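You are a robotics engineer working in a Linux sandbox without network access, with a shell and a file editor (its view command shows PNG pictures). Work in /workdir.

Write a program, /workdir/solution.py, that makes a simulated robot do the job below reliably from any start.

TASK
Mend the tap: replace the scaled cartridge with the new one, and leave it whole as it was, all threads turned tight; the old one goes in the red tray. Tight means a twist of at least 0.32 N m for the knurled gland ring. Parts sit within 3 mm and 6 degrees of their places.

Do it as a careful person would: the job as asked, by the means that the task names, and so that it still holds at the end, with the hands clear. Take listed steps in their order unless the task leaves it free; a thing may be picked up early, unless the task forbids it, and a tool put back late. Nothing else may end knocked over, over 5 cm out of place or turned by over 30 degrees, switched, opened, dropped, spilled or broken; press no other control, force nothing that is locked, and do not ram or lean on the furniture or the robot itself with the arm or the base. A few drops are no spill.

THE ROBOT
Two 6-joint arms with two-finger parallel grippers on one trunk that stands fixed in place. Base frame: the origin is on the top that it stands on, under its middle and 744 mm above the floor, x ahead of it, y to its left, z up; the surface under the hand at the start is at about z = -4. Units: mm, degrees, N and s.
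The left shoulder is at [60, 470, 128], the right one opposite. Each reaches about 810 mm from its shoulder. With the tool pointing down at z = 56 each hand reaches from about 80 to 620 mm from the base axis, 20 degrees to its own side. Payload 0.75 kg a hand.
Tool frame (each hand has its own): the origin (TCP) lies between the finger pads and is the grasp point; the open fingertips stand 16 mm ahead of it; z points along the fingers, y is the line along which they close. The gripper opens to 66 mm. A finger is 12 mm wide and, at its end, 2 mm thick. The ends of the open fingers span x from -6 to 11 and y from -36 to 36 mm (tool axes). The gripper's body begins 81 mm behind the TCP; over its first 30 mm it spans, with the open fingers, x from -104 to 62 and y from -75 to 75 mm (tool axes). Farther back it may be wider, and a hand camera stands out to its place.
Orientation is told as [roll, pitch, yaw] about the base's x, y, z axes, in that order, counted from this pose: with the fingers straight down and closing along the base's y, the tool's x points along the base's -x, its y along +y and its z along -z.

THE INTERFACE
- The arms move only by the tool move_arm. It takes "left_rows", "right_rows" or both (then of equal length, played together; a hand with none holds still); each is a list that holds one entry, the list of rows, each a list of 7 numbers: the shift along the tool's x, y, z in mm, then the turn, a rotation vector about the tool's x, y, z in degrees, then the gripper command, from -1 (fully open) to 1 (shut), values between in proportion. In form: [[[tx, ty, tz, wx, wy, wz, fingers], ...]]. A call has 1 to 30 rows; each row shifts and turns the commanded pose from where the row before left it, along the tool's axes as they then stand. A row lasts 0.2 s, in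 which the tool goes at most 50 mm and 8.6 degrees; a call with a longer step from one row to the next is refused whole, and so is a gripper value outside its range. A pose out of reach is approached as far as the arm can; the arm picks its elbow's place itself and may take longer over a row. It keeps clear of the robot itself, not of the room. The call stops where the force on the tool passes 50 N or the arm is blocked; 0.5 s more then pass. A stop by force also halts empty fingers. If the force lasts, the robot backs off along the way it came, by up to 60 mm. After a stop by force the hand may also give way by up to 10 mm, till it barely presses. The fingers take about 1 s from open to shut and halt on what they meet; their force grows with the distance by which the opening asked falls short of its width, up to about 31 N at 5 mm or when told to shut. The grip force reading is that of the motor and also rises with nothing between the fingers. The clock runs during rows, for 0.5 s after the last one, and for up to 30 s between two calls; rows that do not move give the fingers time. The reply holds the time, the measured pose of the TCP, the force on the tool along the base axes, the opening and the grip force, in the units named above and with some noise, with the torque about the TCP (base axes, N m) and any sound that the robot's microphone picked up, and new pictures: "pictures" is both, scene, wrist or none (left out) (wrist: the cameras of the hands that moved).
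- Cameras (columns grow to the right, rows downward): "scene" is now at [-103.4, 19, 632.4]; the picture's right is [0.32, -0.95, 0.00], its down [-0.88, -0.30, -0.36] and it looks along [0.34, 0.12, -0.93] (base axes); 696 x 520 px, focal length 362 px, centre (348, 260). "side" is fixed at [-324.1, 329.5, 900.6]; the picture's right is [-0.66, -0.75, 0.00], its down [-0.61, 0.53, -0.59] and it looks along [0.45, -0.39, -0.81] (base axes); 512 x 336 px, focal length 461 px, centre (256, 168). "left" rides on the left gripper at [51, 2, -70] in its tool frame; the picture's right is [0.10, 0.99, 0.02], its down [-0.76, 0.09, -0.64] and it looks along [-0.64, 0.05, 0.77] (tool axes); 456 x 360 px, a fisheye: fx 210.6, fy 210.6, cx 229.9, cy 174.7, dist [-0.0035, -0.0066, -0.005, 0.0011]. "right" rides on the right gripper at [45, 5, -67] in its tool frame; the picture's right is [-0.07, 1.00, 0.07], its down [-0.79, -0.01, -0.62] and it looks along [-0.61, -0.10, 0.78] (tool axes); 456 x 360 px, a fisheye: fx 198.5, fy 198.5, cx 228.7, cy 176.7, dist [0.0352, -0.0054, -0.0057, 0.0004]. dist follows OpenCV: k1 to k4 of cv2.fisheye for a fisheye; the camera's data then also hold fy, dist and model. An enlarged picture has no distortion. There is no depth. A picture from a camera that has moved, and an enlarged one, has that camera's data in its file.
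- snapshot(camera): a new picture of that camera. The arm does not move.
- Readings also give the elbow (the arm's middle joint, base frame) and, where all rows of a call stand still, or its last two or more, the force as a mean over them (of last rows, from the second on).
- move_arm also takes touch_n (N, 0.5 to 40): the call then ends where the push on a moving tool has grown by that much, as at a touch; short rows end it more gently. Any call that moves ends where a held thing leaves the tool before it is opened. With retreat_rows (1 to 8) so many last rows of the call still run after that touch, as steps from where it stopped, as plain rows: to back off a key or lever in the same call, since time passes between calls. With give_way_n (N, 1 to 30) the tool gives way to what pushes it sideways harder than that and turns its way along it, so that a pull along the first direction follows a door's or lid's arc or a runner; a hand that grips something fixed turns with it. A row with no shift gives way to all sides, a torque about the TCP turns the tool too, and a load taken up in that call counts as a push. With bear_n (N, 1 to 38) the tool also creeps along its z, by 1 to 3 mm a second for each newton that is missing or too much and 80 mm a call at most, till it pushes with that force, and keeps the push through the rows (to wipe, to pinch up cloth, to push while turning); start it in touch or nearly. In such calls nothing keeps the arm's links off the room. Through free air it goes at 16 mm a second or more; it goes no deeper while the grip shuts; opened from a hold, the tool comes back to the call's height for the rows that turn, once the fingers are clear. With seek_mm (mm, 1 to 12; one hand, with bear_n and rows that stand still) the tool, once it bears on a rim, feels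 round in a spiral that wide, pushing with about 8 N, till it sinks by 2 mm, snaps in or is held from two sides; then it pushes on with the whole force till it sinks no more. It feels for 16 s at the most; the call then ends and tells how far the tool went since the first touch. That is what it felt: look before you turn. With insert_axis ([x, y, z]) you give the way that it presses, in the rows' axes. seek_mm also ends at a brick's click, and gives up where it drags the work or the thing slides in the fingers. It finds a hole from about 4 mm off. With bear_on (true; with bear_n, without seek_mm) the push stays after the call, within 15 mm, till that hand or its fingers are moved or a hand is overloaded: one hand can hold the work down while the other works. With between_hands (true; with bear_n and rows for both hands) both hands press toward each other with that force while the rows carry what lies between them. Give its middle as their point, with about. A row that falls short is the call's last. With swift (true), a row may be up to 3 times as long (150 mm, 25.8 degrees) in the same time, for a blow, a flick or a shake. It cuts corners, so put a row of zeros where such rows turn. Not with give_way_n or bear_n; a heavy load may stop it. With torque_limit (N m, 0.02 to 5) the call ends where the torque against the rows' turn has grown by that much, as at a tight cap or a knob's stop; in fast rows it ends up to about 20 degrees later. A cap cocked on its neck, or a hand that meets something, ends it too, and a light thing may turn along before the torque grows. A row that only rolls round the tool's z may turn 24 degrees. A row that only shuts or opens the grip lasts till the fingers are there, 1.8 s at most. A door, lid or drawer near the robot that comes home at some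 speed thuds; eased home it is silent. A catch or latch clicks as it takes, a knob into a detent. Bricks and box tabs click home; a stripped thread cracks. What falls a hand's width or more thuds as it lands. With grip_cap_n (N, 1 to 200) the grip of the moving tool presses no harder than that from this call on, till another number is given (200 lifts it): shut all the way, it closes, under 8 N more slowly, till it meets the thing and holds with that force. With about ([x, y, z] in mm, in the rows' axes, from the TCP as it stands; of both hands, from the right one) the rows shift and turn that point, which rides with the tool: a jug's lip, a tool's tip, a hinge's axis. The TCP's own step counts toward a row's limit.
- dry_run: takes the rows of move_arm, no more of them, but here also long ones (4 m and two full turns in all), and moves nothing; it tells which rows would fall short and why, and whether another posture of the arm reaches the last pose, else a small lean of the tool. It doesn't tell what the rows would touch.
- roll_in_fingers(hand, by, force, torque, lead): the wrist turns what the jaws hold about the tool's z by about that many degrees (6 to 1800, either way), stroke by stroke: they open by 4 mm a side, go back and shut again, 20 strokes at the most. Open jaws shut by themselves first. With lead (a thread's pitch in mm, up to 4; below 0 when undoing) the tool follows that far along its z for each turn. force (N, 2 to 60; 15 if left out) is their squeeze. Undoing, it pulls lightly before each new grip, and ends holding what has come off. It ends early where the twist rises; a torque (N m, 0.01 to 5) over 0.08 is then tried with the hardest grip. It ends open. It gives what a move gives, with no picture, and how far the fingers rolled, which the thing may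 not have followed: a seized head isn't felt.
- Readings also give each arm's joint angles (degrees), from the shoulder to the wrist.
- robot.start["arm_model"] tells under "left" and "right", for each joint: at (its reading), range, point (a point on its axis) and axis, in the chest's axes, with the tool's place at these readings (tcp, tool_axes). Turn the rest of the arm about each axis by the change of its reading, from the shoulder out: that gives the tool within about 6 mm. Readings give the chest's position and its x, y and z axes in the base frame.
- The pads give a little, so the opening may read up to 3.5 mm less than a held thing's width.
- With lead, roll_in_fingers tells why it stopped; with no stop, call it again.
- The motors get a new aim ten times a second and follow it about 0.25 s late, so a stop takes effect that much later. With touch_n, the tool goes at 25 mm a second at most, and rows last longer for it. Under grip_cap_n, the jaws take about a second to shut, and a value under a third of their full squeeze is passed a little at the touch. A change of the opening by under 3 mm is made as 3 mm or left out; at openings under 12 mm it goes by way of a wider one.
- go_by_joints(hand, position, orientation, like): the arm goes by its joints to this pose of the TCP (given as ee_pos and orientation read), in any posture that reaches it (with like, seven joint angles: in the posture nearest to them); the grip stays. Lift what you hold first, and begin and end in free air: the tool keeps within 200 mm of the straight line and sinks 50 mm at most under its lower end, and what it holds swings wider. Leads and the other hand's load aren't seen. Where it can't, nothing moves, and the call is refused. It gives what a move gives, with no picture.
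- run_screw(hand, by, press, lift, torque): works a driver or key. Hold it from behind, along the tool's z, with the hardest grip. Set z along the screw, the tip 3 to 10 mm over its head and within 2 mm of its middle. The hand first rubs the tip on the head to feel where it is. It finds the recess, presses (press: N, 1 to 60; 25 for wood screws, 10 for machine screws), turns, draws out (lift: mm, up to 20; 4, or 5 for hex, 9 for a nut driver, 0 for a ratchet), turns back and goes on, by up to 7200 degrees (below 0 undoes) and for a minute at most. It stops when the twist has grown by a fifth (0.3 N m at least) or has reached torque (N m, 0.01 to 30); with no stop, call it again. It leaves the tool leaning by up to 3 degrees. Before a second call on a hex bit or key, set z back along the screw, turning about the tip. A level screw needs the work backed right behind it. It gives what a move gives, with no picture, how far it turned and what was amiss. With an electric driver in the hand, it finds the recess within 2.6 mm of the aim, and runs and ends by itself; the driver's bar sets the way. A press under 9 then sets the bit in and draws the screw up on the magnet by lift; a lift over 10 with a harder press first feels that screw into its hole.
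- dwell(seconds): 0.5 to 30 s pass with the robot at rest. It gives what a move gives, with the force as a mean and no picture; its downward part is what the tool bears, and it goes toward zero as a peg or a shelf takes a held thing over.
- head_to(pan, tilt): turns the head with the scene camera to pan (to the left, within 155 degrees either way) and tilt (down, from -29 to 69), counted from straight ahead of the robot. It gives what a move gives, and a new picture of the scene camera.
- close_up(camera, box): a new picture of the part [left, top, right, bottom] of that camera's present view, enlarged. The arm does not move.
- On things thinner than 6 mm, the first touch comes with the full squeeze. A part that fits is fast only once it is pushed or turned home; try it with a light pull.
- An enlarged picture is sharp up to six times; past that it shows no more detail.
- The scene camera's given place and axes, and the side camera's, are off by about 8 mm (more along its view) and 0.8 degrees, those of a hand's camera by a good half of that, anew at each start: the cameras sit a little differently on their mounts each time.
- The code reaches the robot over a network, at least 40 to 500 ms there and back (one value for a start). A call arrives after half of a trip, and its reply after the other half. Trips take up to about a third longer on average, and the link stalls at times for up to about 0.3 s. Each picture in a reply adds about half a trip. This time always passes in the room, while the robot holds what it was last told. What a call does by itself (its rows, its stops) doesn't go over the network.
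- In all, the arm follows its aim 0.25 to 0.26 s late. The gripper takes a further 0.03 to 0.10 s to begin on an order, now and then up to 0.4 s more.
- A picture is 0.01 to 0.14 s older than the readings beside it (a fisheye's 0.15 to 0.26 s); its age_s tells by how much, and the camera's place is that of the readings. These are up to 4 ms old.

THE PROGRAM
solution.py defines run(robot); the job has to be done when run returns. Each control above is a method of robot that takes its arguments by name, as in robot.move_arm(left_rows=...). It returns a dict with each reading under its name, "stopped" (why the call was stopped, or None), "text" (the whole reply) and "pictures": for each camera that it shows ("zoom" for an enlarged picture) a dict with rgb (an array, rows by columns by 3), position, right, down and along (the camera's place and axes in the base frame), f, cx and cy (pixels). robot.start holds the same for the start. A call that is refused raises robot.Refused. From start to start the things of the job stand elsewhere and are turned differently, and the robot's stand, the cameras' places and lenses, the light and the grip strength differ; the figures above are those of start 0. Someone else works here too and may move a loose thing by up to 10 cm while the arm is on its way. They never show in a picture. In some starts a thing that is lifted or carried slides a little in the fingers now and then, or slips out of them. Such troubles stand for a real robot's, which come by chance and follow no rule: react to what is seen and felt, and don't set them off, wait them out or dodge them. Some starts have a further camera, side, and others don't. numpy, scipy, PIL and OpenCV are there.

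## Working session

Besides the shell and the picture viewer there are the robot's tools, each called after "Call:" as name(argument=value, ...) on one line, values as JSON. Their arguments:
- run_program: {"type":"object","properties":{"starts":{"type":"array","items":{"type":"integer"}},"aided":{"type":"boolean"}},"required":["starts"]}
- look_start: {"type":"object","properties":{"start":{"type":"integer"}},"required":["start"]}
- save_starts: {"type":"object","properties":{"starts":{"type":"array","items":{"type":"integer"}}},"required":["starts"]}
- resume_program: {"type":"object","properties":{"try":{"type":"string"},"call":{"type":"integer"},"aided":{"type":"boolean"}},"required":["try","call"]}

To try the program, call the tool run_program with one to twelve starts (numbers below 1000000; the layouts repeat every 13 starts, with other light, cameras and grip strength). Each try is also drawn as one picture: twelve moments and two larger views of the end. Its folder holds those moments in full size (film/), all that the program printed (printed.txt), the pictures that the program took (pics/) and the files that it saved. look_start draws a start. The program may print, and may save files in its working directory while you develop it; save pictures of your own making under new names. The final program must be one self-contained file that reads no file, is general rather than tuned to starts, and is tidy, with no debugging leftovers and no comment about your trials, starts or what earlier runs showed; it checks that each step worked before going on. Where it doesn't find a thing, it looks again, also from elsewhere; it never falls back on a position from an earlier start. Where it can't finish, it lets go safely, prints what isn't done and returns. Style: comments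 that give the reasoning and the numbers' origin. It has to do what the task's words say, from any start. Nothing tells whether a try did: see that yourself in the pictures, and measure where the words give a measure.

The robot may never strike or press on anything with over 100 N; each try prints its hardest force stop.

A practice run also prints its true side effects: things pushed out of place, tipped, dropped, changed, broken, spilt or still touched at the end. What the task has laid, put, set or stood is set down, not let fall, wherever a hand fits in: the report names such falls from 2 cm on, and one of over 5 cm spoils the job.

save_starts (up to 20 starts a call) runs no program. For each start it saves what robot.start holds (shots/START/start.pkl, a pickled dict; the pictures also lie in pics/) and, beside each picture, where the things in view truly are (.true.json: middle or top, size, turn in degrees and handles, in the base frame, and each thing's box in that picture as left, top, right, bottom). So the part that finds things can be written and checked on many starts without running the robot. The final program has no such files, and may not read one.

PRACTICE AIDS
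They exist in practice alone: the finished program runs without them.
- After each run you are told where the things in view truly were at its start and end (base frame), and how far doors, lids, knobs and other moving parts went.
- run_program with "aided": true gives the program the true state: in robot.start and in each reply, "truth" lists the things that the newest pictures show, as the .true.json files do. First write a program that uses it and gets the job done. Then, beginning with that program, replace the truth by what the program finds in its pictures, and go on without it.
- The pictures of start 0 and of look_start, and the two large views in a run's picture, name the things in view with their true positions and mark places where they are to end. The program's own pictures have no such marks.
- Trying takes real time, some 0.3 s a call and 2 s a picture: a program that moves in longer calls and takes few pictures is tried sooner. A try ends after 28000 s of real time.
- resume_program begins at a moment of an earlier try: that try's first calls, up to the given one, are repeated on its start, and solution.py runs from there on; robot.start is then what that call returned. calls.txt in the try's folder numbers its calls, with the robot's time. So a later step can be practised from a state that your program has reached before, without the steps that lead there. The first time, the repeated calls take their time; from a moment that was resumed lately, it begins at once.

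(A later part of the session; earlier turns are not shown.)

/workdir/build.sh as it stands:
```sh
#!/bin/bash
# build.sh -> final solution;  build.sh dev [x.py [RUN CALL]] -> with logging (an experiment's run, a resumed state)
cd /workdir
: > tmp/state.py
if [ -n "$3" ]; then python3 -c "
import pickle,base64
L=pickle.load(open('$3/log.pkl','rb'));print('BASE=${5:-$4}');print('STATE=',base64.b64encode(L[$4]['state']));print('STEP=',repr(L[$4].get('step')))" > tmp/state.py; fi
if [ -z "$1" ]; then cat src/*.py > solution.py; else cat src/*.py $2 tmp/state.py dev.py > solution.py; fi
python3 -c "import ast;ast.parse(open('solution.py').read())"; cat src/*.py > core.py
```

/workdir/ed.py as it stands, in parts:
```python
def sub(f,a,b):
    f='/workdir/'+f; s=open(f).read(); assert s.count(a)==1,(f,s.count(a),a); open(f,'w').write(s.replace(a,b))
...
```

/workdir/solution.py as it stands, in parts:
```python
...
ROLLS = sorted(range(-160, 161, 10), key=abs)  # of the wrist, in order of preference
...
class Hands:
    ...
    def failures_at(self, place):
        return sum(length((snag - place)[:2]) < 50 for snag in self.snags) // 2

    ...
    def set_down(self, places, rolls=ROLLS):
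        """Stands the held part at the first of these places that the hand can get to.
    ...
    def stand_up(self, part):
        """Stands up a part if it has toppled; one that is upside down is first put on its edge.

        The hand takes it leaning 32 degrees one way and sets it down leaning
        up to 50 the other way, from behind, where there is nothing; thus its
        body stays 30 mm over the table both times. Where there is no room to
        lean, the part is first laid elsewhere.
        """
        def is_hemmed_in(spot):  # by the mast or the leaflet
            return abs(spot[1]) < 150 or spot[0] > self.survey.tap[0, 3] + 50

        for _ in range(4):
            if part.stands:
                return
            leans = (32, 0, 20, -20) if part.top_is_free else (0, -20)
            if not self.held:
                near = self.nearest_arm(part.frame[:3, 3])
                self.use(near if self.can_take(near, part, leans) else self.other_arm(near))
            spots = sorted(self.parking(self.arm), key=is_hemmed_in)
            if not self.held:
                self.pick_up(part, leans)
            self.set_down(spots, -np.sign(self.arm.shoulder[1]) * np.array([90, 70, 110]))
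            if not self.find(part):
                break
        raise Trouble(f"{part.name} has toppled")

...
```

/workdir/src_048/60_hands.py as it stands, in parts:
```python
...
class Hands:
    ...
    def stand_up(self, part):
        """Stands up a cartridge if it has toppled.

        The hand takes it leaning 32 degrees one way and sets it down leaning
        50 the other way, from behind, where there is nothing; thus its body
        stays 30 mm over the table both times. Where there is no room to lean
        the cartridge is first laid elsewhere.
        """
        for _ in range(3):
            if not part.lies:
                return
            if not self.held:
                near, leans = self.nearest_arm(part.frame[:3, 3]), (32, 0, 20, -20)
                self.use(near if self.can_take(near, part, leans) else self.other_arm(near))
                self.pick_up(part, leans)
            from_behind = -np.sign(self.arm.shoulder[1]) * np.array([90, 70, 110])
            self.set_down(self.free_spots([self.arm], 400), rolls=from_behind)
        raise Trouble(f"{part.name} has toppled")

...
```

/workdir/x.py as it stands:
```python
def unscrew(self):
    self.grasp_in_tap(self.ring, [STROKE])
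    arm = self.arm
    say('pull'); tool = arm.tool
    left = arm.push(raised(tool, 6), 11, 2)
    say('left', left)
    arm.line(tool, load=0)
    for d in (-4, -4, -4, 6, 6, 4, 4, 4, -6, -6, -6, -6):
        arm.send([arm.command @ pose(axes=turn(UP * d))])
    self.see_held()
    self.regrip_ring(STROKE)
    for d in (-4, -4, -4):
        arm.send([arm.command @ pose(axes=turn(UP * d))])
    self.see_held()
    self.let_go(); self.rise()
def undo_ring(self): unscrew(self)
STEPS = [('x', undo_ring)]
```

```bash
cd /workdir && cat src/70_job.py; sed -n 268,282p src/60_hands.py
```

```text
# ---------------------------------------------------------------- the job

STROKE = 150.0  # the wrist rolls from this angle to its negative; its ends are at 175
THREAD = 7.5  # how far the ring rises till it is off its thread
TIGHT = 0.55  # N m as read: the 0.32 asked for, the wrist's friction of up to 0.1 and a margin
FRICTION = 12.0  # N that the joints' friction may add to the reading as the hand rises
TRIES = 8  # for each step


class Job(Hands):
    """The steps. Each can begin anew from whatever a failed try has left."""

    tap_first = False

    def look_round(self):
        """Finds the tap, and gauges each arm by views of it from postures that differ as much as room allows."""
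        survey = self.survey
        for arm in self.arms.values():
            self.rest(arm)
        survey.find_tap()
        near = self.nearest_arm(survey.tap[:3, 3])
        # Views as distance short of the tap, height, roll and lean.
        for arm, views in ((self.other_arm(near), [(60, 220, 0, -20), (110, 200, 70, 0)]),
                           (near, [(0, 230, 60, 0), (0, 185, -70, 0), (0, 180, 60, 0)])):
            self.use(arm)
            heading = bearing(survey.tap[:3, 3] - arm.shoulder)
            tap_seen, fingers_seen = False, survey.sight_fingers(arm, 0.95)
            for back, height, roll, lean in views:
                place = survey.on_tap(UP * height) - circle(back, 0, [heading])[0]
                posture = arm.posture_for(tool_down(place, heading - roll, lean))
                route = posture is not None and arm.clear_route(posture)
                if route:
                    arm.swing(route)
                    fingers_seen = fingers_seen or survey.sight_fingers(arm, 0.9)
                    tap_seen |= survey.sight(arm.side, with_knob=True, rough=True)
            # Against something dark a part of the fingers' outline is lost; at a pinch that will do.
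            if not (tap_seen and (fingers_seen or survey.sight_fingers(arm, 0.7))):
                raise Trouble(f"the {arm.side} hand's camera does not make out the tap and the fingers")
        self.parts = self.knob, self.ring, self.old, self.new = parts_at(survey.scale)
        for part in (self.knob, self.ring, self.old):
            part.frame = pose(self.seat(part))
        self.find(self.new)  # so that the fingers keep off it until its turn

    def is_off(self, part):
        """Whether a part is found somewhere off the tap."""
        left_in_tap = part.frame is not None and self.at_tap(part.frame)
        return not left_in_tap and self.find(part)

    def take_off(self, part, release):
        """Frees a part from the tap by calling `release`, and parks it on the table."""
        spots = self.parking(self.nearest_arm(self.seat(part)))
        if not self.held:
            if self.is_off(part):
                return self.stand_up(part)
            release()
        self.set_down(spots)

    def pull_knob(self):
        self.take_off(self.knob, lambda: self.lift_off(self.grasp_in_tap(self.knob), 18))

    def undo_ring(self):
        self.take_off(self.ring, self.unscrew)

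    def on_axis(self, height):
        """The tool as it is rolled, on the tap's axis, with the held part `height` over its seat."""
        tool = self.arm.tool
        return pose([*self.survey.tap[:2, 3], tool[2, 3] + height - self.height()], tool[:3, :3])

    def regrip_ring(self, roll):
        """Lets go, winds the wrist back to `roll` and takes the ring at the height that it has reached."""
        self.see_held()
        self.ring.frame[:3, 3] = self.seat(self.ring) + UP * max(self.height(), 0)
        self.let_go()
        self.arm.roll_to(roll, 22)
        grip = grip_on(self.ring, 0)
        self.arm.settle(self.ring.frame @ inverse(grip), GRASP)
        self.close_on(self.ring, grip)

    def ring_lifts(self):
        """Whether the held ring follows a light pull by 3 mm; on its thread it gives 1.5 at the most."""
        arm, tool = self.arm, self.arm.tool
        for most in (8, 14):
            if arm.push(raised(tool, 6), most, 2) < 3:
                return True
            if arm.force[2] < -FRICTION - 2:
                break
        arm.line(tool, load=0)
        return False

    def unscrew(self):
        """Turns the ring till a light pull lifts it; that takes about four turns."""
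        self.grasp_in_tap(self.ring, [STROKE])
        for _ in range(11):
            if self.height() > THREAD / 2 and self.ring_lifts():
                return self.lift_off(self.on_axis(0), 27)
            # A tight ring gives within these slow degrees; one that still binds is taken anew, not forced.
            self.arm.roll_to(STROKE - 20, 5)
            if self.arm.torque[2] > -TIGHT:
                self.arm.roll_to(-STROKE, 20, torque_limit=0.5)
            self.regrip_ring(STROKE)
        raise Trouble("the gland ring does not come free")

    def draw_old(self):
        """Works the old cartridge up till its seal is free, 22 mm over its seat.

        The seal may hold as hard as the pads do, so a plain pull could slip
        off. Rocked, it walks out; but under a hard pull the pads walk up its
        neck too, and then go down for a new grip while the seal holds it.
        """
        seated = self.grasp_in_tap(self.old)
        arm, old = self.arm, self.old
        gripped_at, lead, strained = self.height(), 6, False
        for _ in range(40):
            before = self.height()
            if before > 26:
                return self.lift_off(raised(seated, arm.tool[2, 3] - seated[2, 3] - before), 38)
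            if strained and gripped_at + 7 < before < 18:
                gripped_at, strained = self.press_flange(3), False
                old.frame[2, 3] = self.seat(old)[2] + gripped_at
                self.close_on(old, self.grip)
                continue
            arm.line(raised(seated, arm.tool[2, 3] - seated[2, 3] + lead), 2, load=0)
            strained |= arm.force[2] < -FRICTION - 6
            if self.height() < before + 2:
                arm.rock(old.frame[:3, 0] * 9)
            if self.height() < before + 2:
                lead = min(lead + 2, 14)
        raise Trouble("the old cartridge does not come loose")

    def bin_old(self):
        """Sets the old cartridge down in the tray; also one that has fallen into it, if the fingers can get at it."""
        filled = self.see_tray()
        if filled and sum(self.in_tray(snag) for snag in self.snags) > 2:
            return
        if not (self.held or self.is_off(self.old)):
            if filled:
                return
            self.draw_old()
        self.fetch(self.old, self.nearest_arm(self.tray))
        self.set_down([self.tray])
        self.check_tray()

    def check_tray(self):
        if not self.see_tray():
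            raise Trouble("the old cartridge is not in the tray")

    def bring(self, part, height, rolls=ROLLS):
        """Gets a part onto the tap's axis, held; gives the tool's pose for the part at its seat."""
        if not (self.held or self.is_off(part)):
            return self.grasp_in_tap(part, rolls)
        self.stand_up(part)
        self.fetch(part, self.nearest_arm(self.seat(part)))
        if part is self.ring and length(self.grip[:2, 2]) > 0.14:  # 8 degrees aslant, the wrist cannot turn it
            self.set_down(self.parking(self.arm))
            self.pick_up(part, [0])
        return self.offer(height, rolls)

    def insert_new(self):
        """Pushes the new cartridge home, no harder than its seal needs.

        The pads may slide down its neck, so the fingertips feel for the last of the way.
        """
        seated = self.bring(self.new, 34)
        self.feel_in(seated, 19, 3)  # its body meets the rim 25 mm over the seat, its seal at 22
        if self.height() > 2 and self.arm.push(raised(seated, 2), 70, 2.5) > 18:
            raise Trouble("the new cartridge sticks at the rim")
        if self.press_flange(70) > 1.5:  # half of what the task allows
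            raise Trouble("the new cartridge does not go home")
        self.arm.fingers(self.new.width + PLAY)
        self.rise()

    def tighten(self):
        """Turns on in small steps; whether the twist then reaches its mark."""
        twists = [0.0]
        while len(twists) < 25 and twists[-1] < TIGHT:
            self.arm.send([self.arm.command @ pose(axes=turn(UP * 3))])
            twists.append(self.arm.torque[2])
        # Pads that slip short of the mark have still done enough if they keep up 0.44 N m.
        return twists[-1] >= TIGHT or np.median(twists[-9:]) > 0.44

    def screw_ring(self):
        """Runs the ring down in strokes till it turns stiffly (it runs free at under 0.2 N m), then tightens it."""
        self.bring(self.ring, 30, [-STROKE])
        for _ in range(12):
            if self.height() > THREAD - 2:  # a light push helps the thread to catch
                self.arm.push(self.on_axis(2), 6)
            self.arm.roll_to(STROKE, 10, torque_limit=0.2)
            stiff = self.arm.stopped or self.arm.torque[2] > 0.25
            self.regrip_ring(-STROKE)
            if stiff and self.tighten():
                break
        else:
            raise Trouble("the gland ring does not come tight")
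        self.see_held()
        height, self.held = self.height(), None
        self.arm.fingers(OPENING)  # with the twist still on: easing the wrist first could turn the ring back
        self.rise()
        if height > 2.5:  # the task allows 3 mm
            self.unscrew()
            raise Trouble("the gland ring binds short of its seat")

    def push_knob(self):
        """Slides the knob onto the stem and presses on its top, since the pads would slip, till it snaps."""
        seated = self.bring(self.knob, 19)
        arm, knob = self.arm, self.knob
        self.feel_in(seated, 0, 7)
        self.let_go()
        top = self.tips_at(knob, knob.seat + knob.height)
        arm.line(raised(top, 16), 8)
        if "snap" not in arm.last_sound:
            arm.fingers(8)
            arm.settle(raised(top, 7), [2, 2, 3])
            arm.push(raised(top, -5), 60, 2.5)
        self.rise()
        if "snap" not in arm.last_sound:
            raise Trouble("the knob does not snap home")

    def recover(self):
        """Gets the working hand up and clear. A part that is well into the tap is left there."""
        part = self.held
        height = self.height() if part and self.at_tap(self.arm.tool) else np.inf
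        if part and not self.still_held():
            # What is lost before it is out of the tap mostly stays there, so every other try begins at the tap.
            self.tap_first = height < 22 and not self.tap_first
            part.frame = pose(self.seat(part)) if self.tap_first else None
            self.let_go()
        elif height < 10:
            self.let_go()
        self.rise()

    def withdraw(self):
        if self.held:
            self.set_down(self.parking(self.arm))
        self.rest(self.arm)


STEPS = [("find the tap", Job.look_round),
         ("take the knob off", Job.pull_knob),
         ("take the gland ring off", Job.undo_ring),
         ("put the old cartridge in the red tray", Job.bin_old),
         ("fit the new cartridge", Job.insert_new),
         ("screw the gland ring tight", Job.screw_ring),
         ("press the knob on", Job.push_knob),
         ("leave the old cartridge in the red tray", Job.check_tray)]


def succeeds(robot, job, step):
    """Does a step, beginning it anew after any trouble; whether it worked in the end."""
    for _ in range(TRIES):
        try:
            step(job)
            return True
        except (Trouble, robot.Refused) as trouble:
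            print("Trouble:", trouble)
            with contextlib.suppress(Trouble, robot.Refused):
                job.recover()
    return False


def run(robot):
    job = Job(robot)
    undone = list(itertools.dropwhile(lambda step: succeeds(robot, job, step[1]), STEPS))
    if not succeeds(robot, job, Job.withdraw):
        undone.append(("get the hands clear", None))
    print("Not done: " + "; ".join(name for name, _ in undone) if undone else "The tap is mended.")
        tray = cv2.fillConvexPoly(np.zeros(red.shape, np.uint8), max(hulls, key=cv2.contourArea), 1)
        middle = picture.on_level(np.argwhere(tray)[:, ::-1], level).mean(0)
        self.tray = np.array([*middle[:2], self.survey.table + TRAY_FLOOR])
        if pan:
            self.survey.overview(0)
        # A cartridge covers 200 pixels or more.
        return (ndimage.binary_erosion(tray, iterations=3) & (picture.saturation < 0.35)).sum() > 60

    def check_ground(self, place):
        """Makes sure that the ground under the held part is as it was when the hand set out."""
        disc = place + np.vstack([circle(radius, 0, np.arange(0, 360, 5)) for radius in (0, 12, 24, 36)])
        picture = self.survey.close_up(self.arm.side, place + circle(60, 0))
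        pixels = picture.pixels(disc)
        free = picture.shows(pixels) & (sample(self.hand_in(picture, True), pixels) == 0)
        # With no table in the picture to balance it on, the tray's hue may be off.
```

```bash
cd /workdir && cat src/10_base.py src/35_parts.py; cat ed.py
```

```text
"""Mends the tap by changing its cartridge.

As the leaflet shows, the knob is pulled off, the gland ring is unscrewed and
the old cartridge is drawn out; it goes into the red tray. Then the new one is
pushed home, the ring is screwed tight and the knob is snapped back on.

The parts fit to about a millimetre, while the arms' readings are off by ten.
So the tap's block first serves as a gauge for the arms and the cameras. After
that each part is found by fitting its outline to close-ups, be it on the table
or in the fingers, and the last millimetres are done by feel. Every step checks
its result and otherwise begins anew with a look at where the parts now are.
"""

import contextlib
import itertools

import cv2
import numpy as np
from scipy import ndimage
from scipy.optimize import least_squares
from scipy.spatial.transform import Rotation


class Trouble(Exception):
    """A step did not work."""


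class Overload(Trouble):
    """The robot has stopped a move at its force limit."""


# ---------------------------------------------------------------- geometry
# A pose is a 4 x 4 matrix. Lengths are in mm, angles in degrees.

UP = np.array([0.0, 0.0, 1.0])
FINGERS_DOWN = np.diag([-1.0, 1.0, -1.0])  # the tool's axes at orientation 0


def turn(vector):
    return cv2.Rodrigues(np.radians(np.asarray(vector, float)))[0]


def turn_vector(matrix):
    return Rotation.from_matrix(matrix[:3, :3]).as_rotvec(degrees=True)


def pose(place=(0, 0, 0), axes=None):
    out = np.eye(4)
    out[:3, 3] = place
    if axes is not None:
        out[:3, :3] = axes
    return out


def nudge(six):
    """The pose of a shift (first three) and a turn (last three)."""
    return pose(six[:3], turn(six[3:]))


def inverse(frame):
    return pose(-frame[:3, 3] @ frame[:3, :3], frame[:3, :3].T)


def carry(frame, points):
    return np.asarray(points, float) @ frame[:3, :3].T + frame[:3, 3]


def raised(frame, height):
    return pose(UP * height) @ frame


def steps_to(first, last, shift, angle):
    """Poses on the straight way from one to another, at most that shift and angle apart."""
    way, spin = last[:3, 3] - first[:3, 3], turn_vector(inverse(first) @ last)
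    count = int(max(length(way) / shift, length(spin) / angle)) + 1
    return [pose(first[:3, 3] + share * way, first[:3, :3] @ turn(share * spin))
            for share in np.linspace(0, 1, count + 1)[1:]]


def length(vectors):
    return np.linalg.norm(vectors, axis=-1)


def unit(vectors):
    vectors = np.asarray(vectors, float)
    return vectors / (length(vectors)[..., None] + 1e-12)


def bearing(vector):
    return np.degrees(np.arctan2(vector[1], vector[0]))


def wrapped(angle):
    return (angle + 180.0) % 360.0 - 180.0


def circle(radius, height, angles=np.arange(0, 360, 15)):
    a = np.radians(angles)
    return np.c_[radius * np.cos(a), radius * np.sin(a), np.full(len(a), height)]


def tool_down(place, yaw, lean=0.0):
    """The tool pointing down, or leaning about the line along which it closes."""
    return pose(place, turn(UP * yaw) @ FINGERS_DOWN @ turn([0, lean, 0]))


def grid(*steps):
    return np.stack(np.meshgrid(*steps, indexing="ij"), -1).reshape(-1, len(steps)).astype(float)


def lattice(*spans):
    """Points that fill a box, at most 15 mm apart."""
    return grid(*(np.linspace(low, high, int((high - low) / 15) + 2) for low, high in spans))


# ---------------------------------------------------------------- the loose parts

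class Part:
    """A turned part. Its frame has the origin under its middle and z along its axis.

    `profile` gives radius and height from foot to top, `marks` the clear
    circles on its faces and `seams` those round its side. `tilt` is that of
    the toppled part, `seat` the height of its foot in the tap, and `hold` the
    radius and height at which the fingertips take it as it stands: as far
    down as they can get, since it may slide a centimetre in them. `face` is a
    model of its top alone, for when its side mirrors the table and does not show.
    `mouth` is the radius of the opening in its foot, if it can rest upside down.
    """

    def __init__(self, name, colour, scale, profile, marks, seat, hold, seams=(), tilt=90, mouth=0, face=None):
        self.name, self.colour, self.seat, self.mouth = name, colour, seat * scale, mouth * scale
        self.profile, self.marks, self.seams = (np.array(sizes) * scale for sizes in (profile, marks, seams))
        self.radius, self.height = self.profile.max(0)
        self.is_cartridge = self.height > 2 * self.radius
        self.standing_hold, self.top_is_free = np.array(hold) * scale, True
        self.toppled, self.upturned = pose(axes=turn(UP * 180)) @ self.propped(tilt), self.propped(180)
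        self.frame = None  # where it was last seen or left
        self.face = face

    def propped(self, tilt):
        """Its frame when it touches the ground with its middle over the origin and its top tilted toward x."""
        frame = pose(axes=turn([0, tilt, 0])) @ pose(-UP * self.height / 2)
        return raised(frame, -carry(frame, np.vstack(self.solids()))[:, 2].min())

    @property
    def stands(self):
        return self.frame is None or bool(self.frame[2, 2] > 0.5)

    @property
    def lies(self):
        return not self.stands and bool(self.frame[2, 2] > -0.5)

    @property
    def attitude(self):
        return np.eye(4) if self.stands else self.toppled if self.lies else self.upturned

    @property
    def ground(self):
        return self.frame @ inverse(self.attitude)

    def grip_circle(self):
        """The radius and height at which to take it as it is.

        A lying cartridge's top is mostly clear of whatever it has rolled against; if not, its neck will do.
        """
        if not (self.stands or self.is_cartridge):
            return self.radius, self.height / 2 - PAD
        if self.lies and self.top_is_free:
            return self.profile[-1] - [0, PAD + 2]
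        return self.standing_hold + [0, 7 * self.lies]  # from the side, the fingers' breadth has to clear the flange

    @property
    def width(self):
        return 2 * self.grip_circle()[0]

    @property
    def hold(self):
        return self.grip_circle()[1]

    @property
    def pivot(self):
        """Where the pads bear on it; it can tilt about that."""
        return pose(UP * (self.hold + PAD))

    def tilted(self, frame, angle):
        return frame @ self.pivot @ pose(axes=turn([0, angle, 0])) @ inverse(self.pivot)

    def rests_at(self, place):
        """Its frames when at rest there: it stands, or may have turned over or toppled any way."""
        ends = [pose(place), pose(place) @ self.upturned] if self.mouth else [pose(place)]
        return ends + [pose(place, turn(UP * yaw)) @ self.toppled for yaw in range(0, 360, 15)]

    def patches(self, picture):
        """The mask of what could be this part. Chrome has no colour, but the ring has a hole."""
        mask = picture.coloured(self.colour) if self.colour else picture.holes()
        if self.colour not in (BLUE, BRASS):
            mask &= ndimage.maximum_filter(picture.saturation, 5) < 0.4
        return ndimage.binary_closing(mask, iterations=2).astype(np.uint8)

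    def is_other(self, picture, mask):
        """Whether the mask covers something of another colour.

        Glare aside, over 0.6 of the knob shows blue and of the new cartridge brass; of the old one only 0.1 does.
        """
        if self.colour == VERDIGRIS:
            return picture.coloured(BRASS)[mask].sum() > 0.3 * mask.sum()
        return self.colour and picture.coloured(self.colour)[mask].sum() <= 0.3 * (mask > picture.glare).sum()

    def is_reversed(self, picture, frame):
        """Whether its other end faces the camera.

        The knob's foot is blue where its top has a steel cap. The ring's mouth
        has a sharpness of over 0.8, the same circle on its top of under 0.5.
        """
        facing, angles = unit(frame[:3, 3])[2], np.arange(0, 360, 4)
        if not self.mouth or abs(facing) < 0.7:
            return False
        rim = circle(self.mouth, self.height * (facing > 0), angles)
        if self.colour:
            foot = sample(picture.coloured(self.colour).astype(np.uint8), picture.pixels(rim, frame)).mean()
        else:
            foot = sharpness_along(picture, (rim, circle(1, 0, angles + 90)), frame)
        return (foot > 0.6) == (facing > 0)

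    def solids(self):
        return [np.vstack([circle(*rim, np.arange(0, 360, 6)) for rim in rims])
                for rims in zip(self.profile, self.profile[1:])]

    def edges(self, picture, frame, hidden):
        """Its outline and its marks, but for what the mask `hidden` covers."""
        eye = frame[:3, 3]

        def rim(radius, height):
            angles = np.arange(0, 360, 75 / radius)  # a point every 1.3 mm
            return circle(radius, height, angles), circle(np.sign(eye[2] - height), 0, angles + 90)

        edges = [rim(*size) for size in self.profile]
        for (radius, low), (upper, high) in zip(self.profile, self.profile[1:]):
            if radius == upper < length(eye[:2]) and high - low > 5:
                side = np.degrees(np.arccos(radius / length(eye[:2])))
                left, right = circle(radius, 0, bearing(eye) + np.array([-side, side]))
                edges += [line_points(right + UP * low, right + UP * high, 10),
                          line_points(left + UP * high, left + UP * low, 10)]
        solids = self.solids()

        def outside(edge, mask, gap):
            pixels, normals = edge_normals(picture, *edge, frame)
            free = sample(mask, pixels + gap * normals) == 0
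            return edge[0][free], edge[1][free]

        edges = [outside(joined(edges), picture.covered(solids, frame), 1.5)]
        for radius, height in self.marks:
            if unit(eye - UP * height)[2] > (0.5 if self.is_cartridge else 0.15):  # wide faces show even aslant
                above = [solid for solid in solids if solid[:, 2].mean() > height + 2]
                edges.append(outside(rim(radius, height), picture.covered(above, frame), 0))
        if self.mouth and unit(eye)[2] < -0.15:
            edges.append(rim(self.mouth, 0))
        if abs(unit(eye)[2]) < 0.7:  # seen from the side, the near third of each seam shows
            for radius, height in self.seams:
                near = bearing(eye) + np.arange(-60, 61, 48 / radius)
                edges.append((circle(radius, height, near), circle(1, 0, near + 90)))
        return outside(joined(edges), hidden, 0)


def parts_at(scale):
    """The knob, the ring and the old and the new cartridge, as measured in close-ups."""
    cartridge = dict(profile=[(10.8, 0), (10.8, 4), (11.9, 4), (11.9, 28.7), (15.2, 28.7), (15.2, 31.9),
                              (9.5, 31.9), (9.5, 46.7), (3.6, 46.7), (3.6, 62.1)],
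                     marks=[(3.6, 62.1), (9.5, 46.7)], seams=[(11.9, 4)], tilt=82, seat=68.1, hold=(9.4, 34.3))
    ring = dict(name="the gland ring", colour=None, scale=scale, seat=89, hold=(23, 0.5), mouth=18.3)
    return (Part("the knob", BLUE, scale,
                 profile=[(18.6, 0), (19.7, 1.5), (19.7, 15), (20, 15), (20, 19.7), (16.1, 23.8), (8.4, 24.3)],
                 marks=[(8.5, 23.8)], seat=116.5, hold=(19.5, 2), tilt=87, mouth=5.5),
            Part(**ring, profile=[(22.8, 0), (22.8, 14.2), (21.3, 16)],
                 marks=[(10.2, 16), (22.8, 14.2)], seams=[(22.8, 0), (22.8, 11.4), (22.8, 14.4)],
                 face=Part(**ring, profile=[(21.3, 15.9), (21.3, 16)], marks=[(10.2, 16)])),
            Part("the old cartridge", VERDIGRIS, scale, **cartridge),
            Part("the new cartridge", BRASS, scale, **cartridge))


def fingertips(tool, width):
    return carry(tool, [[0, width / 2, TIP], [0, -width / 2, TIP]])


def finger_solids(width):
    """Both fingers in the tool's frame, out to where they leave the camera's view."""
    back, _, inner = FINGER_EDGES
    left = np.array([back[1], inner[0], 4 * back[0] - 3 * back[1], 4 * inner[1] - 3 * inner[0],
                     (4 * back[0] - 3 * back[1]) * [1, 0, 1]]) + [0, width / 2, 0]
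    return [left, left * [1, -1, 1]]


def sub(f,a,b):
    f='/workdir/'+f; s=open(f).read(); assert s.count(a)==1,(f,s.count(a),a); open(f,'w').write(s.replace(a,b))
def cut(f,a,b,new):
    f='/workdir/'+f; s=open(f).read(); i=s.index(a); j=s.index(b,i); open(f,'w').write(s[:i]+new+s[j:])
H,J,A,S,P,T,PIC='src/60_hands.py','src/70_job.py','src/40_arm.py','src/50_survey.py','src/35_parts.py','src/30_tapfit.py','src/20_picture.py'
```

```bash
cd /workdir && python3 - <<'E'
from ed import *
sub(H,'''        def is_hemmed_in(spot):  # by the mast or the leaflet
            return abs(spot[1]) < 150 or spot[0] > self.survey.tap[0, 3] + 50
''','''        def is_hemmed_in(spot):  # by a snag, the mast or the leaflet
            return self.failures_at(spot) > 0, abs(spot[1]) < 150 or spot[0] > self.survey.tap[0, 3] + 50
''')
sub(H,'''            self.set_down(spots, -np.sign(self.arm.shoulder[1]) * np.array([90, 70, 110]))
''','''            behind = -np.sign(self.arm.shoulder[1]) * np.array([90, 70, 110])
            self.set_down(spots, behind if part.top_is_free else [*behind, *ROLLS])
''')
E
./build.sh && awk 'length>120' solution.py | head; wc -l solution.py; python3 -m pyflakes solution.py 2>&1 | head
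grep -n -i -E "start [0-9]|trial|earlier run|open\(|pickle|imwrite|truth|debug" solution.py | head
python3 - <<'E'
import random
random.seed(103)
for k in range(3):
    res=list(range(13)); random.shuffle(res)
    print([random.randrange(8000,76000)*13+r for r in res])
E
```

```text
1824 solution.py
python3.13: No module named pyflakes
[483101, 146125, 179066, 487707, 286715, 321479, 604406, 416552, 801667, 811188, 490064, 528080, 250664]
[433043, 609203, 174581, 924561, 352000, 327485, 819890, 977802, 534594, 274363, 923984, 697089, 268741]
[775443, 753904, 860904, 550110, 214217, 404833, 862065, 179724, 657339, 608053, 121148, 512354, 509142]
```

```bash
cd /workdir && grep -n "behind" src/60_hands.py && cmp solution.py core.py && echo clean && ls runs | tail -3
```

```text
170:        """Cameras and their pictures of the table: the head, then each hand over its half and behind the mast."""
517:        up to 50 the other way, from behind, where there is nothing; thus its
534:            behind = -np.sign(self.arm.shoulder[1]) * np.array([90, 70, 110])
535:            self.set_down(spots, behind if part.top_is_free else [*behind, *ROLLS])
clean
102_start3022
102_start547680
102_start918251
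```

Call:
run_program(starts=[483101,146125,179066,487707,286715,321479,604406,416552,801667,811188,490064,528080])

```text
start 483101: the program ran to its end; ended at 825 s after 550 calls; force stops 0; side effects: none; picture: runs/103_start483101/film.png
truly, at the start (base frame, mm): new cartridge middle [141.0, -292.0, 24.0], turned -99.0 degrees; knurled gland ring middle [119.0, -126.0, 89.0], turned 15.0 degrees; blue tap knob middle [119.0, -126.0, 119.0], turned -90.0 degrees; scaled cartridge middle [119.0, -126.0, 91.0], turned -90.0 degrees; red tray top [80.0, 201.0, -3.0], turned -50.0 degrees; leaflet middle [379.0, -126.0, 123.0], turned -105.0 degrees
truly, at the end (base frame, mm): new cartridge middle [119.0, -126.0, 91.0], turned -89.0 degrees; knurled gland ring middle [119.0, -126.0, 88.0], turned 46.0 degrees; blue tap knob middle [119.0, -126.0, 119.0], turned -90.0 degrees; scaled cartridge middle [79.0, 204.0, 28.0], turned 89.0 degrees; red tray top [80.0, 201.0, -3.0], turned -50.0 degrees; leaflet middle [379.0, -126.0, 123.0], turned -105.0 degrees; red tray middle [80.0, 201.0, 9.0], turned -50.0 degrees
Trouble: the gland ring does not come free
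The tap is mended.

start 146125: the program ran to its end; ended at 703 s after 501 calls; force stops 0; side effects: none; picture: runs/103_start146125/film.png
truly, at the start (base frame, mm): new cartridge middle [36.0, -243.0, 24.0], turned -102.0 degrees; knurled gland ring middle [121.0, -21.0, 90.0], turned -5.0 degrees; blue tap knob middle [121.0, -21.0, 122.0], turned -99.0 degrees; red tray top [176.0, 265.0, -4.0], turned -109.0 degrees; leaflet middle [328.0, -225.0, 120.0], turned -85.0 degrees; red tray middle [176.0, 265.0, 7.0], turned -109.0 degrees
truly, at the end (base frame, mm): new cartridge middle [122.0, -21.0, 93.0], turned -117.0 degrees; knurled gland ring middle [121.0, -21.0, 90.0], turned -149.0 degrees; blue tap knob middle [121.0, -21.0, 122.0], turned -98.0 degrees; scaled cartridge middle [176.0, 262.0, 28.0], turned 125.0 degrees; red tray top [176.0, 265.0, -4.0], turned -109.0 degrees; leaflet middle [328.0, -225.0, 120.0], turned -85.0 degrees; red tray middle [176.0, 265.0, 7.0], turned -109.0 degrees
The tap is mended.

start 179066: the program ran to its end; ended at 710 s after 497 calls; force stops 0; side effects: none; picture: runs/103_start179066/film.png
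truly, at the start (base frame, mm): new cartridge middle [5.0, -339.0, 23.0], turned -99.0 degrees; knurled gland ring middle [114.0, -108.0, 90.0], turned -91.0 degrees; blue tap knob middle [114.0, -108.0, 122.0], turned -91.0 degrees; red tray top [110.0, 204.0, -5.0], turned -86.0 degrees; leaflet middle [342.0, -169.0, 121.0], turned -84.0 degrees
truly, at the end (base frame, mm): new cartridge middle [114.0, -109.0, 93.0], turned -128.0 degrees; knurled gland ring middle [114.0, -108.0, 90.0], turned -114.0 degrees; blue tap knob middle [114.0, -108.0, 122.0], turned -90.0 degrees; scaled cartridge middle [106.0, 200.0, 27.0], turned 94.0 degrees; red tray top [110.0, 204.0, -5.0], turned -86.0 degrees; leaflet middle [342.0, -169.0, 121.0], turned -84.0 degrees; red tray middle [110.0, 204.0, 6.0], turned -86.0 degrees
The tap is mended.

start 487707: the program ran to its end; ended at 663 s after 478 calls; force stops 0; side effects: none; picture: runs/103_start487707/film.png
truly, at the start (base frame, mm): new cartridge middle [127.0, -345.0, 32.0], turned -115.0 degrees; knurled gland ring middle [128.0, -122.0, 100.0], turned -2.0 degrees; blue tap knob middle [128.0, -122.0, 132.0], turned -93.0 degrees; red tray top [128.0, 156.0, 3.0], turned -61.0 degrees; leaflet middle [401.0, -256.0, 136.0], turned -109.0 degrees
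truly, at the end (base frame, mm): new cartridge middle [128.0, -121.0, 102.0], turned -98.0 degrees; knurled gland ring middle [128.0, -122.0, 100.0], turned -97.0 degrees; blue tap knob middle [128.0, -122.0, 132.0], turned -82.0 degrees; scaled cartridge middle [123.0, 153.0, 36.0], turned 94.0 degrees; red tray top [128.0, 156.0, 3.0], turned -61.0 degrees; leaflet middle [401.0, -256.0, 136.0], turned -109.0 degrees; red tray middle [128.0, 156.0, 14.0], turned -61.0 degrees
The tap is mended.

start 286715: the program ran to its end; ended at 816 s after 519 calls; force stops 0; side effects: none; picture: runs/103_start286715/film.png
truly, at the start (base frame, mm): new cartridge middle [110.0, -191.0, 28.0], turned -107.0 degrees; knurled gland ring middle [111.0, -55.0, 96.0], turned -99.0 degrees; blue tap knob middle [111.0, -55.0, 129.0], turned -99.0 degrees; red tray top [151.0, 264.0, 0.0], turned -98.0 degrees; leaflet middle [316.0, -243.0, 121.0], turned -82.0 degrees; red tray middle [151.0, 264.0, 11.0], turned -98.0 degrees
truly, at the end (base frame, mm): new cartridge middle [111.0, -55.0, 99.0], turned -75.0 degrees; knurled gland ring middle [111.0, -55.0, 96.0], turned -83.0 degrees; blue tap knob middle [111.0, -55.0, 129.0], turned -104.0 degrees; scaled cartridge middle [148.0, 260.0, 32.0], turned 1.0 degrees; red tray top [151.0, 264.0, 0.0], turned -98.0 degrees; leaflet middle [316.0, -243.0, 121.0], turned -82.0 degrees; red tray middle [151.0, 264.0, 11.0], turned -98.0 degrees
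The tap is mended.

start 321479: the program ran to its end; ended at 737 s after 473 calls; force stops 0; side effects: none; picture: runs/103_start321479/film.png
truly, at the start (base frame, mm): new cartridge middle [158.0, -313.0, 22.0], turned -94.0 degrees; knurled gland ring middle [137.0, -90.0, 88.0], turned 109.0 degrees; blue tap knob middle [137.0, -90.0, 119.0], turned -81.0 degrees; red tray top [48.0, 228.0, -6.0], turned -111.0 degrees; leaflet middle [358.0, -244.0, 125.0], turned -69.0 degrees
truly, at the end (base frame, mm): new cartridge middle [137.0, -90.0, 90.0], turned -76.0 degrees; knurled gland ring middle [137.0, -90.0, 87.0], turned 74.0 degrees; blue tap knob middle [137.0, -90.0, 119.0], turned -82.0 degrees; scaled cartridge middle [45.0, 226.0, 26.0], turned -96.0 degrees; red tray top [48.0, 228.0, -6.0], turned -111.0 degrees; leaflet middle [358.0, -244.0, 125.0], turned -69.0 degrees; red tray middle [48.0, 228.0, 5.0], turned -111.0 degrees
The tap is mended.

start 604406: the program ran to its end; ended at 677 s after 491 calls; force stops 0; side effects: none; picture: runs/103_start604406/film.png
truly, at the start (base frame, mm): new cartridge middle [98.0, -253.0, 26.0], turned -66.0 degrees; knurled gland ring middle [139.0, -104.0, 92.0], turned -123.0 degrees; blue tap knob middle [139.0, -104.0, 122.0], turned -86.0 degrees; red tray top [125.0, 226.0, -1.0], turned -115.0 degrees; leaflet middle [437.0, -69.0, 131.0], turned -69.0 degrees; red tray middle [125.0, 226.0, 11.0], turned -115.0 degrees
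truly, at the end (base frame, mm): new cartridge middle [139.0, -104.0, 93.0], turned -69.0 degrees; knurled gland ring middle [139.0, -104.0, 91.0], turned 84.0 degrees; blue tap knob middle [139.0, -104.0, 122.0], turned -83.0 degrees; scaled cartridge middle [122.0, 224.0, 30.0], turned 112.0 degrees; red tray top [125.0, 226.0, -1.0], turned -115.0 degrees; red tray middle [125.0, 226.0, 11.0], turned -115.0 degrees; leaflet middle [437.0, -69.0, 131.0], turned -69.0 degrees
The tap is mended.

start 416552: the program ran to its end; ended at 807 s after 549 calls; force stops 0; side effects: none; picture: runs/103_start416552/film.png
truly, at the start (base frame, mm): new cartridge middle [140.0, -357.0, 21.0], turned -61.0 degrees; knurled gland ring middle [116.0, -125.0, 87.0], turned -90.0 degrees; blue tap knob middle [116.0, -125.0, 118.0], turned -90.0 degrees; scaled cartridge middle [116.0, -125.0, 89.0], turned -90.0 degrees; red tray top [92.0, 191.0, -5.0], turned -84.0 degrees; leaflet middle [369.0, -218.0, 133.0], turned -107.0 degrees
truly, at the end (base frame, mm): new cartridge middle [116.0, -125.0, 89.0], turned -37.0 degrees; knurled gland ring middle [116.0, -125.0, 87.0], turned 156.0 degrees; blue tap knob middle [116.0, -125.0, 118.0], turned -88.0 degrees; scaled cartridge middle [89.0, 190.0, 26.0], turned 93.0 degrees; red tray top [92.0, 191.0, -5.0], turned -84.0 degrees; leaflet middle [369.0, -218.0, 133.0], turned -107.0 degrees; red tray middle [92.0, 191.0, 6.0], turned -84.0 degrees
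The tap is mended.

start 801667: the program ran to its end; ended at 723 s after 491 calls; force stops 0; side effects: none; picture: runs/103_start801667/film.png
truly, at the start (base frame, mm): new cartridge middle [63.0, -52.0, 26.0], turned -111.0 degrees; knurled gland ring middle [93.0, 119.0, 92.0], turned -154.0 degrees; blue tap knob middle [93.0, 119.0, 122.0], turned -105.0 degrees; scaled cartridge middle [93.0, 119.0, 93.0], turned -105.0 degrees; red tray top [248.0, 371.0, -1.0], turned -137.0 degrees; red tray middle [248.0, 371.0, 11.0], turned -137.0 degrees
truly, at the end (base frame, mm): new cartridge middle [93.0, 118.0, 93.0], turned 164.0 degrees; knurled gland ring middle [93.0, 119.0, 90.0], turned -105.0 degrees; blue tap knob middle [93.0, 118.0, 122.0], turned -103.0 degrees; scaled cartridge middle [244.0, 371.0, 30.0], turned 73.0 degrees; red tray top [248.0, 371.0, -1.0], turned -137.0 degrees; red tray middle [248.0, 371.0, 11.0], turned -137.0 degrees; leaflet middle [283.0, -86.0, 122.0], turned -87.0 degrees
The tap is mended.

start 811188: the program ran to its end; ended at 960 s after 810 calls; force stops 0; side effects: none; picture: runs/103_start811188/film.png
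truly, at the start (base frame, mm): new cartridge middle [67.0, -342.0, 23.0], turned -125.0 degrees; knurled gland ring middle [107.0, -121.0, 89.0], turned -99.0 degrees; blue tap knob middle [107.0, -121.0, 121.0], turned -99.0 degrees; red tray top [142.0, 188.0, -4.0], turned -80.0 degrees; leaflet middle [336.0, -167.0, 132.0], turned -92.0 degrees
truly, at the end (base frame, mm): new cartridge middle [107.0, -121.0, 92.0], turned -129.0 degrees; knurled gland ring middle [107.0, -121.0, 89.0], turned 22.0 degrees; blue tap knob middle [107.0, -121.0, 121.0], turned -179.0 degrees; scaled cartridge middle [141.0, 186.0, 27.0], turned -49.0 degrees; red tray top [142.0, 188.0, -4.0], turned -80.0 degrees; leaflet middle [336.0, -167.0, 132.0], turned -92.0 degrees; red tray middle [142.0, 188.0, 7.0], turned -80.0 degrees
Trouble: the knob is not where it was
The tap is mended.

start 490064: the program ran to its end; ended at 929 s after 527 calls; force stops 0; side effects: none; picture: runs/103_start490064/film.png
truly, at the start (base frame, mm): new cartridge middle [49.0, -226.0, 31.0], turned -108.0 degrees; knurled gland ring middle [119.0, -40.0, 99.0], turned -63.0 degrees; blue tap knob middle [119.0, -40.0, 130.0], turned -97.0 degrees; red tray top [80.0, 187.0, 4.0], turned -81.0 degrees; leaflet middle [324.0, -73.0, 126.0], turned -104.0 degrees
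truly, at the end (base frame, mm): new cartridge middle [118.0, -40.0, 100.0], turned -119.0 degrees; knurled gland ring middle [119.0, -40.0, 98.0], turned -134.0 degrees; blue tap knob middle [119.0, -40.0, 130.0], turned -113.0 degrees; scaled cartridge middle [78.0, 185.0, 35.0], turned 49.0 degrees; red tray top [80.0, 187.0, 4.0], turned -81.0 degrees; leaflet middle [324.0, -73.0, 126.0], turned -104.0 degrees; red tray middle [80.0, 187.0, 15.0], turned -81.0 degrees
The tap is mended.

start 528080: the program ran to its end; ended at 694 s after 474 calls; force stops 0; side effects: none; picture: runs/103_start528080/film.png
truly, at the start (base frame, mm): new cartridge middle [145.0, -345.0, 28.0], turned -105.0 degrees; knurled gland ring middle [130.0, -104.0, 96.0], turned -88.0 degrees; blue tap knob middle [130.0, -104.0, 129.0], turned -88.0 degrees; red tray top [188.0, 110.0, -1.0], turned -100.0 degrees; leaflet middle [363.0, -194.0, 123.0], turned -70.0 degrees
truly, at the end (base frame, mm): new cartridge middle [131.0, -105.0, 99.0], turned -80.0 degrees; knurled gland ring middle [130.0, -104.0, 96.0], turned -40.0 degrees; blue tap knob middle [130.0, -104.0, 129.0], turned -86.0 degrees; scaled cartridge middle [184.0, 108.0, 32.0], turned 86.0 degrees; red tray top [188.0, 110.0, -1.0], turned -100.0 degrees; leaflet middle [363.0, -194.0, 123.0], turned -70.0 degrees; red tray middle [188.0, 110.0, 10.0], turned -100.0 degrees
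The tap is mended.
```

```bash
cd /workdir && cp solution.py final_103.py && cp -r src src_103 && head -c 1500 runs/103_start483101/calls.txt; echo; sed -n 85,260p runs/103_start483101/calls.txt | cut -c1-150 | head -120
```

```text
1 0.1 s dry_run
2 2.5 s move_arm
3 3.4 s go_by_joints
4 3.5 s dry_run
5 6.4 s move_arm
6 7.2 s go_by_joints
7 8.5 s head_to
8 8.7 s close_up
9 9.0 s close_up
10 10.0 s go_by_joints
11 10.2 s close_up
12 10.5 s dry_run
13 16.6 s move_arm
14 16.7 s close_up
15 16.9 s close_up
16 17.4 s dry_run
17 21.4 s move_arm
18 21.6 s close_up
19 21.9 s dry_run
20 27.8 s move_arm
21 28.6 s go_by_joints
22 28.8 s close_up
23 29.2 s dry_run
24 34.5 s move_arm
25 34.6 s close_up
26 34.8 s close_up
27 35.3 s dry_run
28 41.0 s move_arm
29 41.1 s close_up
30 41.7 s dry_run
31 47.3 s move_arm
32 47.4 s close_up
33 47.9 s dry_run
34 53.1 s move_arm
35 54.0 s go_by_joints
36 54.1 s close_up
37 54.3 s close_up
38 55.3 s go_by_joints
39 55.4 s close_up
40 56.6 s move_arm
41 56.8 s dry_run
42 61.6 s move_arm
43 61.8 s close_up
44 62.1 s close_up
45 64.3 s move_arm
46 65.5 s move_arm
47 67.0 s move_arm
48 68.2 s move_arm
49 69.5 s move_arm
50 70.7 s move_arm
51 72.1 s move_arm
52 73.6 s move_arm
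53 74.8 s move_arm
54 76.1 s move_arm
55 77.3 s move_arm
56 78.6 s move_arm
57 79.8 s move_arm
58 81.0 s move_arm
59 82.3 s move_arm
60 83.9 s move_arm
61 84.1 s close_up
62 84.3 s dry_run
63 87.4 s move_arm
64 87.5 s close_up
65 90.4 s move_arm
66 90.6 s close_up
67 92.3 s move_arm
68 93.4 s move_arm
69 94.4 s move_arm
70 95.5 s move_arm
71 96.5 s move_arm
72 97.5 s move_arm
73 98.6 s move_arm
74 99.6 s move_arm
75 100.7 s move_arm
76 101.7 s move_arm
77 103.0 s move_arm
78 106.8 s move_arm
79 107.0 s dry_run
8
85 120.9 s move_arm
86 122.8 s move_arm
87 122.9 s close_up
88 123.4 s close_up
89 126.3 s move_arm
90 127.6 s move_arm
91 128.7 s move_arm
92 129.8 s move_arm
93 130.8 s move_arm
94 131.8 s move_arm
95 132.9 s move_arm
96 133.9 s move_arm
97 135.4 s move_arm
98 136.8 s move_arm
99 140.5 s move_arm
100 140.6 s close_up
101 142.0 s move_arm
102 143.3 s move_arm
103 146.7 s move_arm
104 147.8 s move_arm
105 149.2 s move_arm
106 150.7 s move_arm
107 154.4 s move_arm
108 154.6 s close_up
109 156.0 s move_arm
110 157.2 s move_arm
111 160.6 s move_arm
112 161.7 s move_arm
113 162.7 s move_arm
114 163.8 s move_arm
115 165.5 s move_arm
116 166.9 s move_arm
117 170.6 s move_arm
118 170.7 s close_up
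119 172.1 s move_arm
120 173.4 s move_arm
121 176.8 s move_arm
122 177.9 s move_arm
123 178.9 s move_arm
124 180.1 s move_arm
125 181.8 s move_arm
126 183.0 s move_arm
127 184.5 s move_arm
128 185.7 s move_arm
129 186.7 s move_arm
130 188.2 s move_arm
131 191.8 s move_arm
132 191.9 s close_up
133 193.2 s move_arm
134 194.4 s move_arm
135 198.0 s move_arm
136 199.2 s move_arm
137 200.3 s move_arm
138 201.8 s move_arm
139 203.2 s move_arm
140 206.8 s move_arm
141 207.0 s close_up
142 208.4 s move_arm
143 210.1 s move_arm
144 213.5 s move_arm
145 214.9 s move_arm
146 216.6 s move_arm
147 220.0 s move_arm
148 220.2 s close_up
149 221.6 s move_arm
150 222.8 s move_arm
151 226.3 s move_arm
152 227.3 s move_arm
153 228.7 s move_arm
154 230.2 s move_arm
155 233.8 s move_arm
156 234.0 s close_up
157 235.2 s move_arm
158 236.4 s move_arm
159 239.9 s move_arm
160 241.6 s move_arm
161 243.1 s move_arm
162 246.7 s move_arm
163 246.8 s close_up
164 248.3 s move_arm
165 249.5 s move_arm
166 252.9 s move_arm
167 254.7 s move_arm
168 256.3 s move_arm
169 260.0 s move_arm
170 260.1 s close_up
171 261.4 s move_arm
172 262.6 s move_arm
173 266.0 s move_arm
174 267.5 s move_arm
175 269.1 s move_arm
176 272.8 s move_arm
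177 272.9 s close_up
178 274.3 s move_arm
179 275.5 s move_arm
180 279.0 s move_arm
181 280.7 s move_arm
182 282.4 s move_arm
183 286.0 s move_arm
184 286.1 s close_up
185 287.4 s move_arm
186 288.6 s move_arm
187 292.1 s move_arm
188 293.7 s move_arm
189 294.7 s move_arm
190 296.0 s move_arm
191 298.2 s move_arm
192 298.4 s dry_run
193 305.1 s move_arm
194 306.9 s move_arm
195 307.8 s go_by_joints
196 307.9 s close_up
197 309.2 s move_arm
198 309.4 s dry_run
199 316.0 s move_arm
200 317.9 s move_arm
201 318.0 s close_up
202 318.4 s close_up
203 321.2 s move_arm
204 322.6 s move_arm
```

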